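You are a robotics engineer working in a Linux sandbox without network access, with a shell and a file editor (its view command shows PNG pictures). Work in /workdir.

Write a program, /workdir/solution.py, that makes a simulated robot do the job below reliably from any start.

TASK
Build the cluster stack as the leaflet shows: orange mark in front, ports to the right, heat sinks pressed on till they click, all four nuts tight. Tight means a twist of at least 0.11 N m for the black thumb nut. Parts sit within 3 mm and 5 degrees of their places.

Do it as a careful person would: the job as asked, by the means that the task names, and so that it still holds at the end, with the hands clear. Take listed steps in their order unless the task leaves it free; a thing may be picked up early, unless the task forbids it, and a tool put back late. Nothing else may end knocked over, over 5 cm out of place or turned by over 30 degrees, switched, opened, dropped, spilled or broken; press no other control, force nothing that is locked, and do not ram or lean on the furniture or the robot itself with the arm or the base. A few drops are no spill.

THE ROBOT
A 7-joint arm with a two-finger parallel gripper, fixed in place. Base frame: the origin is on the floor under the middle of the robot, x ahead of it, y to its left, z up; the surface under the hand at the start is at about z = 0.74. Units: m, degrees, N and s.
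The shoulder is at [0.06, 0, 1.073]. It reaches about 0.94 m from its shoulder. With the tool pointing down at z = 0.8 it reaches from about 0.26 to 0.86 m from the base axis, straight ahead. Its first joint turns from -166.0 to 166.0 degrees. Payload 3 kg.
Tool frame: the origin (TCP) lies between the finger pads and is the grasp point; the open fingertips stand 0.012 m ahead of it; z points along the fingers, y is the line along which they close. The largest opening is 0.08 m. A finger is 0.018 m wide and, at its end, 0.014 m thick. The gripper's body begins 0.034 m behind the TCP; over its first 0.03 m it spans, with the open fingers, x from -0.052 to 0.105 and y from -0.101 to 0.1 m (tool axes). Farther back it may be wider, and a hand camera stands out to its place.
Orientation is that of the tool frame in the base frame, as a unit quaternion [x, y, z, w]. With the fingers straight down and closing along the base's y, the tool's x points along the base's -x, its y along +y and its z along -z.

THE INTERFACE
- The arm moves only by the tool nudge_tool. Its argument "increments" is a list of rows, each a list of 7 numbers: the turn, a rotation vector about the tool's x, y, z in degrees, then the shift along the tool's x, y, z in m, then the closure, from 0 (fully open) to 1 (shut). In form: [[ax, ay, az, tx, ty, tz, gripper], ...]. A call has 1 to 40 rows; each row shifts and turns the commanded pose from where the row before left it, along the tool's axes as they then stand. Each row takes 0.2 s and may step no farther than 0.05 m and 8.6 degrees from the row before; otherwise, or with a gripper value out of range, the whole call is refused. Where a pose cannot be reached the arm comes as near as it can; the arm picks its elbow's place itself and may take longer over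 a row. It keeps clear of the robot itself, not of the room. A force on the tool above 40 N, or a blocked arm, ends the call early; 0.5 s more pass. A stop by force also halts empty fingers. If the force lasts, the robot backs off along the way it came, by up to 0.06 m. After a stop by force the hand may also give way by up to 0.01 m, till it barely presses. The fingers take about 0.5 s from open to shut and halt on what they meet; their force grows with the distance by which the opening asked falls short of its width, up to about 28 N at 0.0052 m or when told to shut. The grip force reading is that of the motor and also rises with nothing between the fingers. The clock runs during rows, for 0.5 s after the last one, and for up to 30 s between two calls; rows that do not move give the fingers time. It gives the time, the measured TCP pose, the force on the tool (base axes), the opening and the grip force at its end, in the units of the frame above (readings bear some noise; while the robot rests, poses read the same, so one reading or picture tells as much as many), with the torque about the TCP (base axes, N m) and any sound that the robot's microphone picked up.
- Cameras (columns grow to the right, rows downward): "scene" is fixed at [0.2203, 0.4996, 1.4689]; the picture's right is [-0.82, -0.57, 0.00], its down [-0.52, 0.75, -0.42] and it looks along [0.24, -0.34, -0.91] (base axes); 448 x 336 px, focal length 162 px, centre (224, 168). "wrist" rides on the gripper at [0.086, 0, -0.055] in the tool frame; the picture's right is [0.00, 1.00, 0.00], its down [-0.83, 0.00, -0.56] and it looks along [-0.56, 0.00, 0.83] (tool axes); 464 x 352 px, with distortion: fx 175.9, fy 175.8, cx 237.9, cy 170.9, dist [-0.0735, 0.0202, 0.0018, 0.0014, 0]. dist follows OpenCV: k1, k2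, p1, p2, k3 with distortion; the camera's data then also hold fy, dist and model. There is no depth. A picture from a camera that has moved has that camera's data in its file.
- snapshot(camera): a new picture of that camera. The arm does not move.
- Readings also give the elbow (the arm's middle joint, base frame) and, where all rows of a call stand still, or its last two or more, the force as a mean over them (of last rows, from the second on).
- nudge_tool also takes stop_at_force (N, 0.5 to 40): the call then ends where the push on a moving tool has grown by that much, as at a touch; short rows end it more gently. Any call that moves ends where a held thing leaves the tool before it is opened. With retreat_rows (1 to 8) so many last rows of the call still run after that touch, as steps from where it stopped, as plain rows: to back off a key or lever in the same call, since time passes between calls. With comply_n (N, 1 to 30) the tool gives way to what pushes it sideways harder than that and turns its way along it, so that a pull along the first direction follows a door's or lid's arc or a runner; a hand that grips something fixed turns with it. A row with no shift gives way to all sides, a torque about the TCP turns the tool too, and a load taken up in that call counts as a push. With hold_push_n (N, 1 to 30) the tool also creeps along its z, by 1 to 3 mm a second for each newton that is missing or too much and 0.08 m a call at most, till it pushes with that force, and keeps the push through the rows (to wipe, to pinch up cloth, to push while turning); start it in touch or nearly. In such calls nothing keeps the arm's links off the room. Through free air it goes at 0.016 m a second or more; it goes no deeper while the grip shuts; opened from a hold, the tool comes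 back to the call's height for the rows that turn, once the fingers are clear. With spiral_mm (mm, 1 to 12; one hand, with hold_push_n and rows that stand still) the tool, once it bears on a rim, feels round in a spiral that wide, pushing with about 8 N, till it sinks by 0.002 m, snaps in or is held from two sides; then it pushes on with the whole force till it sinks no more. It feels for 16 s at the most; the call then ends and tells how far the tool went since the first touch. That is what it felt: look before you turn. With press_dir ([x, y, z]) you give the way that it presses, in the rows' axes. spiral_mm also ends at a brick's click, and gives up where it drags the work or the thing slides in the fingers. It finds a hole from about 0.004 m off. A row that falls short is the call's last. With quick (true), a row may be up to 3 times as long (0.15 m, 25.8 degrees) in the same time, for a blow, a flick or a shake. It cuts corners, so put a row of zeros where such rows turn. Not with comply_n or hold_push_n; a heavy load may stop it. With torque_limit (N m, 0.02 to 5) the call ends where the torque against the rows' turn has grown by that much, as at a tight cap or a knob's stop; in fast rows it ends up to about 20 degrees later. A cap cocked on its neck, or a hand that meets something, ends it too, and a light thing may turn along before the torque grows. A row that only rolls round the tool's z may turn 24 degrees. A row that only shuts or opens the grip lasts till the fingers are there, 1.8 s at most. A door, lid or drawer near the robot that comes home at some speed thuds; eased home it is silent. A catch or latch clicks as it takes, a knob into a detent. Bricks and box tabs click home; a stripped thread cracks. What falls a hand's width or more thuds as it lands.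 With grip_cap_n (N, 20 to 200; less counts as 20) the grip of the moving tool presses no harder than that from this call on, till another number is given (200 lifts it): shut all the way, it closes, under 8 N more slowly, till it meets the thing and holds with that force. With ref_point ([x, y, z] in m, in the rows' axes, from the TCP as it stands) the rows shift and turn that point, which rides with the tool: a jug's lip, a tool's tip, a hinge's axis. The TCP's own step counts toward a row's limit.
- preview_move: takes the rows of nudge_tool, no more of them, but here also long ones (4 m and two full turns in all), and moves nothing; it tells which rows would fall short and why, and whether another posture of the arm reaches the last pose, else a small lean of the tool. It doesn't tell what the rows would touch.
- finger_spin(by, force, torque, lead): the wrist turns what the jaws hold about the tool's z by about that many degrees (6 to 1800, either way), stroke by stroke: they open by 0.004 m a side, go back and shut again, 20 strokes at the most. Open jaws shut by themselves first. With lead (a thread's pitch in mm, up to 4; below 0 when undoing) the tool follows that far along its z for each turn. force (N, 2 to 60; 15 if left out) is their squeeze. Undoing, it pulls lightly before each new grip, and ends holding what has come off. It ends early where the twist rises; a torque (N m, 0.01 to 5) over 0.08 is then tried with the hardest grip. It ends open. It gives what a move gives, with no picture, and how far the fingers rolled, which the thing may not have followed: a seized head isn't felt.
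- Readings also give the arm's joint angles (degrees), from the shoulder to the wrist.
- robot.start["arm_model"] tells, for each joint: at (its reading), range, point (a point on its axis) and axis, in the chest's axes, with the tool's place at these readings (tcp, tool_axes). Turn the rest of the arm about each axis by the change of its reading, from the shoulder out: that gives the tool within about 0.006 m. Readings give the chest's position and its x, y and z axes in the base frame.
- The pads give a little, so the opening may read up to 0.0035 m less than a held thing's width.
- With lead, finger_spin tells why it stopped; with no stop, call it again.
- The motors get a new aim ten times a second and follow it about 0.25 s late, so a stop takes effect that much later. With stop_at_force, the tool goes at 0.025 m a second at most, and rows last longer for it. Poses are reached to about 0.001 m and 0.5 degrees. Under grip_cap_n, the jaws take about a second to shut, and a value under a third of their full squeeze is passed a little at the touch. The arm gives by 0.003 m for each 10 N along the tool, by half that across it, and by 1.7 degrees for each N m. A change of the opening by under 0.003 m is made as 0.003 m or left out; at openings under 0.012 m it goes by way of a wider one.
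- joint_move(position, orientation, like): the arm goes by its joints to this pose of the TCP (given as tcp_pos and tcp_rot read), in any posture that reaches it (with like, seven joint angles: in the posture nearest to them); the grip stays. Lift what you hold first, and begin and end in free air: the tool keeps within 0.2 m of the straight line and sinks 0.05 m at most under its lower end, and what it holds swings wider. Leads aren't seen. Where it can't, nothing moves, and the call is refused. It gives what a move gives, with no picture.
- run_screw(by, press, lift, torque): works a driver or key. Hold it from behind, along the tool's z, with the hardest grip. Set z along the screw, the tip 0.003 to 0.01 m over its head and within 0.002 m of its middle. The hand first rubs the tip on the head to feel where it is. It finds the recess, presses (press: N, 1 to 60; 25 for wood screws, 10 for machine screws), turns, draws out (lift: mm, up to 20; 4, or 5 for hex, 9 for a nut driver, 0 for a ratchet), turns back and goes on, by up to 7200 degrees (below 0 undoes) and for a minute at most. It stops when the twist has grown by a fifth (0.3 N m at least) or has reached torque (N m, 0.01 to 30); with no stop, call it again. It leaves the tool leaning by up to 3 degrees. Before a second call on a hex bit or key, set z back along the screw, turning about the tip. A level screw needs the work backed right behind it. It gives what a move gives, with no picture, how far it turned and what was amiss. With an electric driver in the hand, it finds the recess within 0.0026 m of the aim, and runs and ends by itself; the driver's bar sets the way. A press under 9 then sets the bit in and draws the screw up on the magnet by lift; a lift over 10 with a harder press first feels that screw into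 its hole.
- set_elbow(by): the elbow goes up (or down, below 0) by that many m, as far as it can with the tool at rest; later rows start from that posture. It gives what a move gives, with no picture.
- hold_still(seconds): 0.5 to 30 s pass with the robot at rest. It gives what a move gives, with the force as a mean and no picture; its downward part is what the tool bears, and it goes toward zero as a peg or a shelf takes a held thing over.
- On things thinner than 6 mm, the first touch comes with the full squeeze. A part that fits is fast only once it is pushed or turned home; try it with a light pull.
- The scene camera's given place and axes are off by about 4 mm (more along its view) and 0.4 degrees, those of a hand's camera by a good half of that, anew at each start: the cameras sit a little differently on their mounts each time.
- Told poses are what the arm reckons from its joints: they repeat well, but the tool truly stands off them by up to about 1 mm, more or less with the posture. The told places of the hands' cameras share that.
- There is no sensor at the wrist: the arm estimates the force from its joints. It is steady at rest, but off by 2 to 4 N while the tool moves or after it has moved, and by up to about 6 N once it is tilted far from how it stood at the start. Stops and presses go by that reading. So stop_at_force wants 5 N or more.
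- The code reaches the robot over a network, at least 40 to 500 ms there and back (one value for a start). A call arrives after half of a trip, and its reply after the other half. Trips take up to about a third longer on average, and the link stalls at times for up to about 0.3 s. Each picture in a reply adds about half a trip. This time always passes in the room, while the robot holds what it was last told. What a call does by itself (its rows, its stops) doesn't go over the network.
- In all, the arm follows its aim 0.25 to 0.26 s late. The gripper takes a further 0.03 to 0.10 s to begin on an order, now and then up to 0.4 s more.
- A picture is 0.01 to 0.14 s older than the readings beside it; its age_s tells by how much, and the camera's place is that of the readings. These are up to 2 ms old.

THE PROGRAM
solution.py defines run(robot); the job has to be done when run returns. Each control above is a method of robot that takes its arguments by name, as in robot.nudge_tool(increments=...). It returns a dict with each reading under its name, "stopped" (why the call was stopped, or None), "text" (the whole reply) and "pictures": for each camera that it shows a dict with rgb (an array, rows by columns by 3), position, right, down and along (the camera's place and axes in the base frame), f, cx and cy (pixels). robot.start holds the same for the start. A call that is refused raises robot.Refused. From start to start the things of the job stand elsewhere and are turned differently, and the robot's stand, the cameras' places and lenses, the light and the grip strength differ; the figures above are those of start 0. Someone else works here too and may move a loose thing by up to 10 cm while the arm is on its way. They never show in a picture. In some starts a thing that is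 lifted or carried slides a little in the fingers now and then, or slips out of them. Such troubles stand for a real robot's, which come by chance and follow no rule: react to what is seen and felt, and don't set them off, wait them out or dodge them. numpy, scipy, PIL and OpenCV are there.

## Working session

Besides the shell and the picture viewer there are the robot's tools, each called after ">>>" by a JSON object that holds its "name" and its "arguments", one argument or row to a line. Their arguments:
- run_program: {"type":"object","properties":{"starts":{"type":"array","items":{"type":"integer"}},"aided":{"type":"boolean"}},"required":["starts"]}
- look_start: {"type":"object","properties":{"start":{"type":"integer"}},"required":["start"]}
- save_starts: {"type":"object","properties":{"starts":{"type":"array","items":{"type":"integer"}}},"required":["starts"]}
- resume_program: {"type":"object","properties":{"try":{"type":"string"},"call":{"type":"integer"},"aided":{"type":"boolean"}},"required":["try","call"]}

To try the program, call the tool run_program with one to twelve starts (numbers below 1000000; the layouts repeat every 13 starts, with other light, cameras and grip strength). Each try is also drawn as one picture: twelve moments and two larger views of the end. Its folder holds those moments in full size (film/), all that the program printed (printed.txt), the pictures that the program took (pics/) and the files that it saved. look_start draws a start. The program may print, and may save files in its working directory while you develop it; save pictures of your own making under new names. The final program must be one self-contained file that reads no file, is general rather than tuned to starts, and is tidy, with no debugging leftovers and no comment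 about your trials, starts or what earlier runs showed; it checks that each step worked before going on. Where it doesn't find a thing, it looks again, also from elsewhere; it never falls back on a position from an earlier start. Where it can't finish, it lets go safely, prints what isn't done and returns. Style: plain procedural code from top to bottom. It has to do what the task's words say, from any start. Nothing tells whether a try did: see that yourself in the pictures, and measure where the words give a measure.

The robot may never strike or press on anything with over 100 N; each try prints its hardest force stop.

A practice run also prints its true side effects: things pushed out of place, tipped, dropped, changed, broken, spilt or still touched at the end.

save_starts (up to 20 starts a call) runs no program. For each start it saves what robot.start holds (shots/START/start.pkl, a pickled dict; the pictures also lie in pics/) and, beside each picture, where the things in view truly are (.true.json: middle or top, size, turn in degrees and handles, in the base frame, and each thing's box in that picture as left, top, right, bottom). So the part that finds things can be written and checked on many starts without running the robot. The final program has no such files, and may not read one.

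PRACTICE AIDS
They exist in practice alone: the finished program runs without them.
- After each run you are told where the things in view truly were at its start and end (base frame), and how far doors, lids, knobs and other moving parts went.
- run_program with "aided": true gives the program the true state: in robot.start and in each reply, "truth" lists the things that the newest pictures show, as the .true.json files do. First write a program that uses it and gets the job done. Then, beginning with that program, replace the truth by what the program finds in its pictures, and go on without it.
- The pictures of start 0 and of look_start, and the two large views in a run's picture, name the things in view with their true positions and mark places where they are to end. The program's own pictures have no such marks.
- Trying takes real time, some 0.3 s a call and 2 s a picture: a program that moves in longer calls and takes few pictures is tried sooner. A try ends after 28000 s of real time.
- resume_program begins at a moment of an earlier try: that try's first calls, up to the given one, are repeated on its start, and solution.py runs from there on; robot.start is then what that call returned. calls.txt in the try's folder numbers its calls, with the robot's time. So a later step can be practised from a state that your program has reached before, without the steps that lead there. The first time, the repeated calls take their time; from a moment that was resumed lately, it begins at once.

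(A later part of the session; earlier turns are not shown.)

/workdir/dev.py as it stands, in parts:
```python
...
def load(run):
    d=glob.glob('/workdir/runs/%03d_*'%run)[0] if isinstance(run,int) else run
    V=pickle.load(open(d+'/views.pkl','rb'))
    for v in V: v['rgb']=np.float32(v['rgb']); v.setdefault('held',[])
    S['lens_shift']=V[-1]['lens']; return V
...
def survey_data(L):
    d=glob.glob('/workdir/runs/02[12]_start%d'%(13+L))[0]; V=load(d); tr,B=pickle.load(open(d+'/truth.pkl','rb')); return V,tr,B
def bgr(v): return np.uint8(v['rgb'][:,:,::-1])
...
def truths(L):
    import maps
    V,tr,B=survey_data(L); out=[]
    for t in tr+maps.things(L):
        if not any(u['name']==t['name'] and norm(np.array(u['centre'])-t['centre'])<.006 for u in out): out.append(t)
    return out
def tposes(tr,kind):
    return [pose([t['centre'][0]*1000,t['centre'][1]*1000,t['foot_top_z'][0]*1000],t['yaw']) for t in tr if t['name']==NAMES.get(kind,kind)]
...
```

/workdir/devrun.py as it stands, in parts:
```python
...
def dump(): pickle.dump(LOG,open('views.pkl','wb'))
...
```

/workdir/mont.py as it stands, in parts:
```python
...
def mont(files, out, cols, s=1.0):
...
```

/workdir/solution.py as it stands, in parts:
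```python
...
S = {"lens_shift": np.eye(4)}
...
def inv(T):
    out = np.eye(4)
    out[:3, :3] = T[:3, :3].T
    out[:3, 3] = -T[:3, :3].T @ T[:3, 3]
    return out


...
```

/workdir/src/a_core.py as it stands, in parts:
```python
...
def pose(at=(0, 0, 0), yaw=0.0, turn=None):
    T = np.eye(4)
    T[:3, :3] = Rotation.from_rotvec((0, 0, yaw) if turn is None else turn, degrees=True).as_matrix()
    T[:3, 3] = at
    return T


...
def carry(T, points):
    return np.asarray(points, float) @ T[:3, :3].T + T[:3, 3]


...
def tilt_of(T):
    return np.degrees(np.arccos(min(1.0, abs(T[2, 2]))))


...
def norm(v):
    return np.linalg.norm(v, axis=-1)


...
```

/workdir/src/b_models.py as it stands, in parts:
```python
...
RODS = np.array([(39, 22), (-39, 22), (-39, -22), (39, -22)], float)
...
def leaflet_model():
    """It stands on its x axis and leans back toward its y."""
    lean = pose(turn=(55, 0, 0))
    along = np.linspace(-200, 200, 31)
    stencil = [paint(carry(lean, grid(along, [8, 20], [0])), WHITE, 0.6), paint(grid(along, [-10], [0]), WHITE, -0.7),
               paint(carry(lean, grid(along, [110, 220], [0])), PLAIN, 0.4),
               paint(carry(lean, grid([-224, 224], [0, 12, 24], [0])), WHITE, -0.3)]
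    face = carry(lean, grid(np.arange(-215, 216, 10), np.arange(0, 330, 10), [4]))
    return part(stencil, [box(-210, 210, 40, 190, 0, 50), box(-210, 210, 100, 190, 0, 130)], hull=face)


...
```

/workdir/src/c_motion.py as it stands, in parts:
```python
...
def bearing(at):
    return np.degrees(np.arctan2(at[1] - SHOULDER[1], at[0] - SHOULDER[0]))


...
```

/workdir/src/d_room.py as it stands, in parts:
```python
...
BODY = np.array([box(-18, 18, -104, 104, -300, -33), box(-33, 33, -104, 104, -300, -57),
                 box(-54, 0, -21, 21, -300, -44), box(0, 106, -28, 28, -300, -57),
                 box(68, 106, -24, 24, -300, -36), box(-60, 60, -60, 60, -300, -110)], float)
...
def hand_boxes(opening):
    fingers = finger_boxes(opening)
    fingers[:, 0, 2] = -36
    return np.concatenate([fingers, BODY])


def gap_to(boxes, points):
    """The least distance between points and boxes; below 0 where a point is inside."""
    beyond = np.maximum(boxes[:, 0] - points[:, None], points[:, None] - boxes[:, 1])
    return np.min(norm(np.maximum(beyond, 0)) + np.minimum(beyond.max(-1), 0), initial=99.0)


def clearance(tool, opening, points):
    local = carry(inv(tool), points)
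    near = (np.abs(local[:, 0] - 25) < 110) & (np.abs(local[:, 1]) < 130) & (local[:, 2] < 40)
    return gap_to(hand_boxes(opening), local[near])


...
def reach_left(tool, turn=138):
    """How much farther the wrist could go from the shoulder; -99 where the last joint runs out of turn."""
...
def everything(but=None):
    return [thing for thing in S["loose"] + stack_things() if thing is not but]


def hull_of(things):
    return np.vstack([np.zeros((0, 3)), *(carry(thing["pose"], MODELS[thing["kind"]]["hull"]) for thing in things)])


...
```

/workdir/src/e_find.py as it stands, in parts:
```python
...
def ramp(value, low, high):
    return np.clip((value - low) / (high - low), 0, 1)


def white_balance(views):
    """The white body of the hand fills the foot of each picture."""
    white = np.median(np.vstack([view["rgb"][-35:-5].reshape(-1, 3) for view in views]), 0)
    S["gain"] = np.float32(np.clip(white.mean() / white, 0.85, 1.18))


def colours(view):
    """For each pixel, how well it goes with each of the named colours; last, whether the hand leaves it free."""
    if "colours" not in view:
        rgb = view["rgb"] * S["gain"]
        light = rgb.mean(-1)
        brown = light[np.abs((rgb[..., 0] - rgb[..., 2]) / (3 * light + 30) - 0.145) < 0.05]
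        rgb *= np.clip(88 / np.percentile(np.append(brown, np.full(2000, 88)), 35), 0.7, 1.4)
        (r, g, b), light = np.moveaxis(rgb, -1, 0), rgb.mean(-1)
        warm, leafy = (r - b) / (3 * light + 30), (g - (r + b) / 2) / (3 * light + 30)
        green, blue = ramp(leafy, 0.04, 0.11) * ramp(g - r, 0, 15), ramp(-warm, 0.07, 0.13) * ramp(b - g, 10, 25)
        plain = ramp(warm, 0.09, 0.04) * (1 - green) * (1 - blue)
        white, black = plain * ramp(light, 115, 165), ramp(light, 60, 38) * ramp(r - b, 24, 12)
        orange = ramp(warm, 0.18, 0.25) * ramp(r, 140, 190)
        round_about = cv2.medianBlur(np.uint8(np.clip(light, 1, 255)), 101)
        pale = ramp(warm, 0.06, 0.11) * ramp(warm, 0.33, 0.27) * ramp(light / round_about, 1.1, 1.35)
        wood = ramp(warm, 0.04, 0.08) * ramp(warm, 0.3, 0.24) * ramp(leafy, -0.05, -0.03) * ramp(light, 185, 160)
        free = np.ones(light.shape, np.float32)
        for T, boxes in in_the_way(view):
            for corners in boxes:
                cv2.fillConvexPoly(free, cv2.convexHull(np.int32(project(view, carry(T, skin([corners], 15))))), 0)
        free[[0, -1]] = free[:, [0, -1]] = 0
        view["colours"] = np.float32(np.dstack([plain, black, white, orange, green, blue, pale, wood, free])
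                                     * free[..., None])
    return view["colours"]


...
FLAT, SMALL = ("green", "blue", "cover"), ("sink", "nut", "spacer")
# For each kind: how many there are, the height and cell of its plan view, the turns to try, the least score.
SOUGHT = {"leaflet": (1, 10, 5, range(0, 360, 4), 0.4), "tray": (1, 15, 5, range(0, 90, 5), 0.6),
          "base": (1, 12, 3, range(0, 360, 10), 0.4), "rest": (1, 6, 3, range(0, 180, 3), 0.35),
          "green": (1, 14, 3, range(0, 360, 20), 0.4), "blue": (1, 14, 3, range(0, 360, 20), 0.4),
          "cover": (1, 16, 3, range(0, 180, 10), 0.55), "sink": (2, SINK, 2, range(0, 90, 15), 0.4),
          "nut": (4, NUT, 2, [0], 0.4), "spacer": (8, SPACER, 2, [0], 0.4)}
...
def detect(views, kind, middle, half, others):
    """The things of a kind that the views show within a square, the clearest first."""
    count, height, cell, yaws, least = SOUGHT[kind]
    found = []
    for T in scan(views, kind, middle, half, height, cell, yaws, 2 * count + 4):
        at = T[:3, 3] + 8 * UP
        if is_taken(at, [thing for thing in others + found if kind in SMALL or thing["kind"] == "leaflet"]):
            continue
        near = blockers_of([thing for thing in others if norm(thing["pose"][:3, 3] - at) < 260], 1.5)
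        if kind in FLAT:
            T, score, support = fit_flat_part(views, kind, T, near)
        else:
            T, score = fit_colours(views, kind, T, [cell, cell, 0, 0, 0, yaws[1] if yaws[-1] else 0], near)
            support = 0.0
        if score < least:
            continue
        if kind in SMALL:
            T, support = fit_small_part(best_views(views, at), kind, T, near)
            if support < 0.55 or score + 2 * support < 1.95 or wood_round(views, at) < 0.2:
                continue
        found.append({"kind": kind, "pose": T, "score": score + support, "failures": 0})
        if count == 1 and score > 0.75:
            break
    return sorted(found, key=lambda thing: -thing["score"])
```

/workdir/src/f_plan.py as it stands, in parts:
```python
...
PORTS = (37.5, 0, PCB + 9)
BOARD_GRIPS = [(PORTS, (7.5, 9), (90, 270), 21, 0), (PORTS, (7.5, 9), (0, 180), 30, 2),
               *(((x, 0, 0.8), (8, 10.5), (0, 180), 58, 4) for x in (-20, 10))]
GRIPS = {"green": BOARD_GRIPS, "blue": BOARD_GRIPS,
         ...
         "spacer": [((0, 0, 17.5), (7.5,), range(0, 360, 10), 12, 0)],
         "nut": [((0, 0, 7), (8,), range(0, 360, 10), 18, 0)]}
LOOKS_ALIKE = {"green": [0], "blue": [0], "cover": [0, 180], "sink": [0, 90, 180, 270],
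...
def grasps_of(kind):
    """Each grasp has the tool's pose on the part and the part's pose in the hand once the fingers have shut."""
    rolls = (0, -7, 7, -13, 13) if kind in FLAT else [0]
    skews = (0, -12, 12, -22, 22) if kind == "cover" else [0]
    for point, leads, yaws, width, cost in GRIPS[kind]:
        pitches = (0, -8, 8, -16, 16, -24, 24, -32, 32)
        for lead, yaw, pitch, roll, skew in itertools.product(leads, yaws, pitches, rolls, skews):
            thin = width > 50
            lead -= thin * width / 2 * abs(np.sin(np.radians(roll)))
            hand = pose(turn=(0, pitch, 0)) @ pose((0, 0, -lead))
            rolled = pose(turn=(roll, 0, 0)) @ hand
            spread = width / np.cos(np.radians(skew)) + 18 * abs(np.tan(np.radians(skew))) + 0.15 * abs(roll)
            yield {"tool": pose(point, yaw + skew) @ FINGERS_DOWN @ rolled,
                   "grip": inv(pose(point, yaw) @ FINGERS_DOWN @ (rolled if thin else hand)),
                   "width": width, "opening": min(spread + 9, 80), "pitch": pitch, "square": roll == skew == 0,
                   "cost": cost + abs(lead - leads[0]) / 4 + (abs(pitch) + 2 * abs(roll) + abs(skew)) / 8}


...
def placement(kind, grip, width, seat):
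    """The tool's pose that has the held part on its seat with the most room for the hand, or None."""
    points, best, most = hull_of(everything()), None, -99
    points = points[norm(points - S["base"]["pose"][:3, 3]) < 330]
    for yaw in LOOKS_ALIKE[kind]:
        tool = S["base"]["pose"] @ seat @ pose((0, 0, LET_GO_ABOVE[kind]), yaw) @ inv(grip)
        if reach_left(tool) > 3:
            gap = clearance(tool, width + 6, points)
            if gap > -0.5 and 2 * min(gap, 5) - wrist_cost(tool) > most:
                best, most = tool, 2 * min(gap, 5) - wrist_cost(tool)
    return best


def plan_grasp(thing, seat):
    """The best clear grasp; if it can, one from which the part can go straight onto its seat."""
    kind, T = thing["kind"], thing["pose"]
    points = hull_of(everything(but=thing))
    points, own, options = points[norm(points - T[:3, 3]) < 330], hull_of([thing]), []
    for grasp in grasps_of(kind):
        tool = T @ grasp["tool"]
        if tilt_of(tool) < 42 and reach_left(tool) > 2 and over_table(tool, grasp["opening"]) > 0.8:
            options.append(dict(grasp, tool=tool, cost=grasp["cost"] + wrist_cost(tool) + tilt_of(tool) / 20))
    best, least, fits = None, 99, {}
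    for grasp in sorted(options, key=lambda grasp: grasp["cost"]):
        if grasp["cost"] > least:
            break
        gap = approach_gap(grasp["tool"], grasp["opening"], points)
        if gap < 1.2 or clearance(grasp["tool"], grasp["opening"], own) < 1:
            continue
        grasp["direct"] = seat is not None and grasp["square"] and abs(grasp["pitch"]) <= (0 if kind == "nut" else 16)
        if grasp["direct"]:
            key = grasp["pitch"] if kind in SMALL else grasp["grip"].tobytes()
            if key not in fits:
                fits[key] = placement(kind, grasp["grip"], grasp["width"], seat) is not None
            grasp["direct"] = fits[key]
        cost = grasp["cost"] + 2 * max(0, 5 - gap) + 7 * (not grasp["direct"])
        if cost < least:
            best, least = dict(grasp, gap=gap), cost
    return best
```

```bash
cd /workdir; python3 - <<'E'
s=open('src/e_find.py').read()
s=s.replace('''        white, black = plain * ramp(light, 115, 165), ramp(light, 60, 38) * ramp(r - b, 24, 12)
''','''        white = plain * ramp(light, 115, 165)
        black = np.maximum(ramp(light, 60, 38) * ramp(r - b, 24, 12), plain * ramp(light, 85, 55))
''')
s=s.replace('"tray": (1, 15, 5, range(0, 90, 5), 0.6)','"tray": (1, 15, 5, range(0, 90, 5), 0.52)')
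s=s.replace("score + 2 * support < 1.95","score + 2 * support < 1.85")
open('src/e_find.py','w').write(s)
s=open('src/b_models.py').read()
s=s.replace("np.arange(-215, 216, 10)","np.arange(-240, 241, 10)")
open('src/b_models.py','w').write(s)
E
cat > q.py <<'E'
from dev import *
import sys
S['table']=740
SEATS={'green':pose([0,0,22]),'blue':pose([0,0,45.6]),'cover':pose([0,0,69.2])}
for L in map(int,sys.argv[1:]):
    V,tr,B=survey_data(L); tr=truths(L); white_balance(V[:5]); b=bearing(B[:3,3]); t0=time.time()
    S.update(base={'kind':'base','pose':B},loose=[],stack=[],held=None)
    mid=[v for v in V if v['tag'] in('mid','over')]; out='L%d'%L
    for k in ('leaflet','cover','green','blue','rest','sink','nut','spacer','tray'):
        F=detect(mid+(V[:5] if k in('leaflet','tray') else []),k,[60+660*np.cos(np.radians(b)),660*np.sin(np.radians(b))],450,everything()); TT=tposes(tr,{'leaflet':'x','tray':'grey tray','rest':'board rest'}.get(k,k))
        if k in SMALL or k=='tray':
          out+=' |'+k
          for f in F:
            d=[norm(f['pose'][:2,3]-X[:2,3]) for X in TT]; out+=' %.0f'%(100*f['score'])+('(%.0f)'%min(d) if d and min(d)>3.5 else '')
        S['loose']+=F[:SOUGHT[k][0]]
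    pickle.dump({k:S[k] for k in('base','loose')},open('v/map%d.pkl'%L,'wb'))
    print(out,'%.0fs'%(time.time()-t0),flush=True)
E
(python3 q.py 0 1 2 3 4 5 6 > o1.txt &  python3 q.py 7 8 9 10 11 12 > o2.txt; wait); cat o1.txt o2.txt; cp q.py mkmaps.py
cat > plantest.py <<'E'
from dev import *
import sys
S['table']=740
def steps():
    out=[]
    for kind,z in(('green',22),('blue',45.6)):
        out+=[(kind,pose([0,0,z])),('sink',pose([-8,-2,z+2]))]+[('spacer',pose([x,y,z+1.6])) for x,y in RODS]
    return out+[('cover',pose([0,0,69.2]))]+[('nut',pose([x,y,76.5])) for x,y in RODS]
for L in map(int,sys.argv[1:]):
    S.update(pickle.load(open('v/map%d.pkl'%L,'rb')),stack=[],held=None); out='L%d'%L; t0=time.time()
    for kind,seat in steps():
        C=sorted([t for t in S['loose'] if t['kind']==kind],key=lambda t:norm(t['pose'][:2,3])); 
        if not C: out+=' %s:missing'%kind
        for t in C:
            g=plan_grasp(t,seat)
            if g is None: out+=' %s:NONE(r%.0f)'%(kind,norm(t['pose'][:2,3]-[60,0])); continue
            if not g['direct'] or g['pitch'] or g['gap']<3: out+=' %s:%s p%d tilt%.0f gap%.1f reach%.0f w%d'%(kind,'direct' if g['direct'] else 'ASIDE',g['pitch'],tilt_of(g['tool']),g['gap'],reach_left(g['tool']),g['width'])
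            S['loose']=[u for u in S['loose'] if u is not t]; break
        S['stack'].append((kind,seat))
    print(out,'%.0fs'%(time.time()-t0),flush=True)
E
(python3 plantest.py 0 1 2 3 4 5 6 > o1.txt &  python3 plantest.py 7 8 9 10 11 12 > o2.txt; wait); cat o1.txt o2.txt
```

```text
L0 |sink 191 164 |nut 194 194 194 192 |spacer 188 188 187 187 185 180 175 166 |tray 66(6) 9s
L1 |sink 191 186 |nut 173 148 137 135 |spacer 192 189 183 181 179 178 172 166 |tray 61(8) 10s
L2 |sink 172 144 |nut 167 153 149 139 |spacer 187 185 182 182 179 178 174 168 |tray 53(9) 11s
L3 |sink 184 155 |nut 184 174 159 148 121(336) |spacer 189 184 179 176 175 170 169 169 |tray 66(4) 10s
L4 |sink 163 148(6) |nut 194(139) 179 160 153 |spacer 188 187 186 186 182 181 178 176 |tray 60(6) 10s
L5 |sink 187 162 |nut 192 172 170 |spacer 189 187 186 186 180 173 168 157 |tray 74 10s
L6 |sink 129 |nut 178 174 166 |spacer 185 184 183 182 182 181 180 176 148(111) |tray 69 9s
L7 |sink 151 |nut 195 194 193 190 128(336) |spacer 190 189 188 186 185 180 180 166 |tray 75(4) 12s
L8 |sink 185 163 |nut 178 166 166 164 |spacer 183 183 181 179 177 174 171 170 152 |tray 78 11s
L9 |sink 188 186 |nut 178 168 164 159 |spacer 192 190 189 185 181 179 178 176 |tray 64(6) 10s
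L10 |sink 148 |nut 192 186 177 163 |spacer 181 180 179 179 178 178 175 151 |tray 79(4) 11s
L11 |sink 184 166 |nut 181 176 176 151 |spacer 187 183 183 182 180 178 176 176 |tray 67(10) 14s
L12 |sink 181 |nut 190 183 171 154 |spacer 190 186 178 178 178 171 170 168 |tray 64(24) 9s
L0 3s
L1 blue:direct p-16 tilt16 gap39.2 reach5 w21 cover:ASIDE p0 tilt1 gap5.5 reach60 w58 51s
L2 cover:ASIDE p24 tilt24 gap4.7 reach29 w58 nut:NONE(r552) nut:ASIDE p-8 tilt8 gap2.7 reach90 w18 nut:NONE(r552) nut:NONE(r552) 16s
L3 green:ASIDE p-8 tilt27 gap12.1 reach7 w21 sink:direct p-16 tilt16 gap21.3 reach10 w27 spacer:direct p-8 tilt8 gap20.5 reach21 w12 spacer:direct p-16 tilt16 gap35.0 reach16 w12 cover:ASIDE p24 tilt25 gap14.6 reach19 w58 4s
L4 blue:NONE(r868) cover:ASIDE p32 tilt33 gap12.7 reach6 w58 3s
L5 blue:direct p-8 tilt8 gap6.4 reach15 w21 sink:direct p-16 tilt16 gap19.3 reach24 w27 cover:ASIDE p-8 tilt11 gap4.9 reach5 w58 nut:missing 7s
L6 green:direct p-8 tilt4 gap18.2 reach93 w58 sink:direct p-8 tilt8 gap31.8 reach10 w27 sink:missing nut:NONE(r827) nut:NONE(r827) 4s
L7 blue:ASIDE p-32 tilt3 gap2.7 reach23 w58 sink:missing spacer:direct p-8 tilt8 gap8.5 reach25 w12 3s
L8 3s
L9 blue:direct p-8 tilt8 gap6.1 reach26 w21 spacer:direct p-16 tilt16 gap21.3 reach13 w12 spacer:ASIDE p-24 tilt24 gap11.0 reach9 w12 8s
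L10 green:ASIDE p-32 tilt22 gap12.6 reach14 w30 blue:direct p-16 tilt2 gap2.0 reach129 w58 sink:missing 4s
L11 sink:direct p-16 tilt16 gap6.5 reach29 w27 cover:ASIDE p-8 tilt11 gap15.5 reach3 w58 5s
L12 green:ASIDE p-32 tilt4 gap13.3 reach17 w30 blue:direct p-8 tilt5 gap5.9 reach15 w58 sink:missing 4s
```

```bash
cd /workdir; python3 - <<'E'
s=open('src/f_plan.py').read()
s=s.replace('''[(PORTS, (7.5, 9), (90, 270), 21, 0), (PORTS, (7.5, 9), (0, 180), 30, 2),
               *(((x, 0, 0.8), (8, 10.5), (0, 180), 58, 4) for x in (-20, 10))]''','''[(PORTS, (7.5, 9, 11), (90, 270), 21, 0), (PORTS, (7.5, 9, 11), (0, 180), 30, 3),
               *(((x, 0, 0.8), (7, 10), (0, 180), 58, 8) for x in (-35, -10, 15))]''')
s=s.replace('''"nut": [((0, 0, 7), (8,),''','''"nut": [((0, 0, 7), (8, 10.5, 12.5),''')
s=s.replace("        pitches = (0, -8, 8, -16, 16, -24, 24, -32, 32)\n","").replace("yaws, pitches, rolls","yaws, range(-56, 57, 8), rolls")
s=s.replace("tilt_of(tool) < 42","tilt_of(tool) < 58")
s=s.replace("if gap > -0.5 and","if gap > 0.7 and")
s=s.replace('''key = grasp["pitch"] if kind in SMALL else grasp["grip"].tobytes()''','''key = grasp["pitch"] if kind in SMALL else grasp["grip"].tobytes()''')
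open('src/f_plan.py','w').write(s)
s=open('src/d_room.py').read()
s=s.replace('''    local = carry(inv(tool), points)
    near = (np.abs(local[:, 0] - 25) < 110) & (np.abs(local[:, 1]) < 130) & (local[:, 2] < 40)
    return gap_to(hand_boxes(opening), local[near])
''','''    """The least gap between the hand and points, as far as it is under 15."""
    x, y, z = (local := carry(inv(tool), points)).T
    fingers = (np.abs(x) < 26) & (np.abs(y) < opening / 2 + 42) & (z < 27)
    body = (np.abs(x - 23) < 98) & (np.abs(y) < 119) & (z < -18)
    return min(gap_to(hand_boxes(opening)[:6], local[fingers]), gap_to(BODY, local[body]), 15)
''')
s=s.replace('''    return np.min(norm(np.maximum(beyond, 0)) + np.minimum(beyond.max(-1), 0), initial=99.0)''','''    deepest = np.min(np.maximum(np.maximum(beyond[..., 0], beyond[..., 1]), beyond[..., 2]), initial=99.0)
    return deepest if deepest < 0 else np.sqrt(np.min(np.maximum(beyond, 0) ** 2 @ np.ones(3), initial=1e4))''')
open('src/d_room.py','w').write(s)
s=open('plantest.py').read()
s=s.replace("            S['loose']=[u","            if L==8 and g['direct']: P=placement(kind,g['grip'],g['width'],seat); out+=' [%s %.1f]'%(kind,clearance(P,g['width']+6,hull_of(everything())))\n            S['loose']=[u")
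open('plantest.py','w').write(s)
E
(python3 plantest.py 0 1 2 3 4 5 6 > o1.txt &  python3 plantest.py 7 8 9 10 11 12 > o2.txt; wait); cat o1.txt o2.txt
```

```text
L0 sink:ASIDE p0 tilt0 gap10.1 reach181 w27 4s
L1 sink:ASIDE p0 tilt0 gap15.0 reach158 w27 blue:direct p-16 tilt16 gap15.0 reach5 w21 cover:ASIDE p0 tilt1 gap5.5 reach60 w58 7s
L2 sink:ASIDE p0 tilt0 gap15.0 reach121 w27 cover:ASIDE p24 tilt24 gap4.7 reach29 w58 nut:ASIDE p-16 tilt16 gap5.7 reach255 w18 nut:ASIDE p-16 tilt16 gap6.5 reach70 w18 6s
L3 green:ASIDE p-8 tilt27 gap12.1 reach7 w21 sink:ASIDE p0 tilt0 gap9.2 reach52 w27 sink:direct p-16 tilt16 gap15.0 reach10 w27 spacer:direct p-8 tilt8 gap15.0 reach21 w12 spacer:direct p-16 tilt16 gap15.0 reach16 w12 cover:ASIDE p24 tilt25 gap14.6 reach19 w58 4s
L4 sink:ASIDE p0 tilt0 gap15.0 reach29 w27 blue:ASIDE p-16 tilt22 gap15.0 reach4 w58 cover:ASIDE p32 tilt33 gap12.7 reach6 w58 4s
L5 sink:ASIDE p0 tilt0 gap7.5 reach60 w27 blue:direct p-8 tilt8 gap6.4 reach15 w21 sink:direct p-16 tilt16 gap15.0 reach24 w27 cover:ASIDE p-8 tilt11 gap4.9 reach5 w58 nut:missing 4s
L6 green:direct p0 tilt12 gap1.8 reach54 w21 sink:ASIDE p-16 tilt16 gap15.0 reach33 w27 sink:missing nut:ASIDE p-16 tilt16 gap15.0 reach20 w18 nut:missing 4s
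L7 sink:ASIDE p0 tilt0 gap15.0 reach91 w27 blue:ASIDE p-32 tilt8 gap6.3 reach35 w58 sink:missing spacer:direct p-8 tilt8 gap8.5 reach25 w12 4s
L8 [green 2.0] sink:ASIDE p0 tilt0 gap15.0 reach188 w27 [spacer 3.0] [spacer 4.6] [spacer 4.6] [spacer 4.6] [blue 13.4] [sink 4.5] [spacer 3.0] [spacer 5.1] [spacer 6.0] [spacer 4.8] [cover 11.4] [nut 6.3] [nut 6.3] [nut 6.3] [nut 6.3] 4s
L9 sink:ASIDE p0 tilt0 gap15.0 reach148 w27 blue:direct p-8 tilt8 gap6.1 reach26 w21 spacer:direct p-16 tilt16 gap15.0 reach13 w12 spacer:ASIDE p-24 tilt24 gap11.0 reach9 w12 4s
L10 green:ASIDE p-32 tilt22 gap12.6 reach14 w30 sink:ASIDE p0 tilt0 gap15.0 reach50 w27 sink:missing 4s
L11 sink:ASIDE p0 tilt0 gap15.0 reach97 w27 sink:direct p-16 tilt16 gap6.5 reach29 w27 cover:ASIDE p-8 tilt11 gap15.0 reach3 w58 4s
L12 green:ASIDE p-32 tilt4 gap13.3 reach17 w30 sink:ASIDE p0 tilt0 gap15.0 reach189 w27 blue:direct p0 tilt3 gap1.5 reach16 w21 sink:missing 5s
```

```bash
cd /workdir; cat > q.py <<'E'
from dev import *
V=load(15); st=pickle.load(open('runs/015_start8/state.pkl','rb')); B=st['things'][0]['pose']
ims=[]
for i,v in enumerate(V):
    if v['tag']=='heldsink':
        j=i+1
        while V[j+1]['tag']=='settle': j+=1
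        T=inv(B)@V[j]['tool']; print(T[:3,3],'closing axis',T[:3,1]); ims+=[bgr(V[i]),bgr(V[j])]
k=[i for i,v in enumerate(V) if v['tag']=='heldspacer']; ims+=[bgr(V[k[0]]),bgr(V[k[1]])]
mont.mont(ims,'v/a.png',3,1)
E
python3 q.py
```

```text
[-8.11 -2.29 48.73] closing axis [-1.   -0.01 -0.01]
[-8.85 -2.26 73.64] closing axis [-1.   -0.01  0.  ]
```

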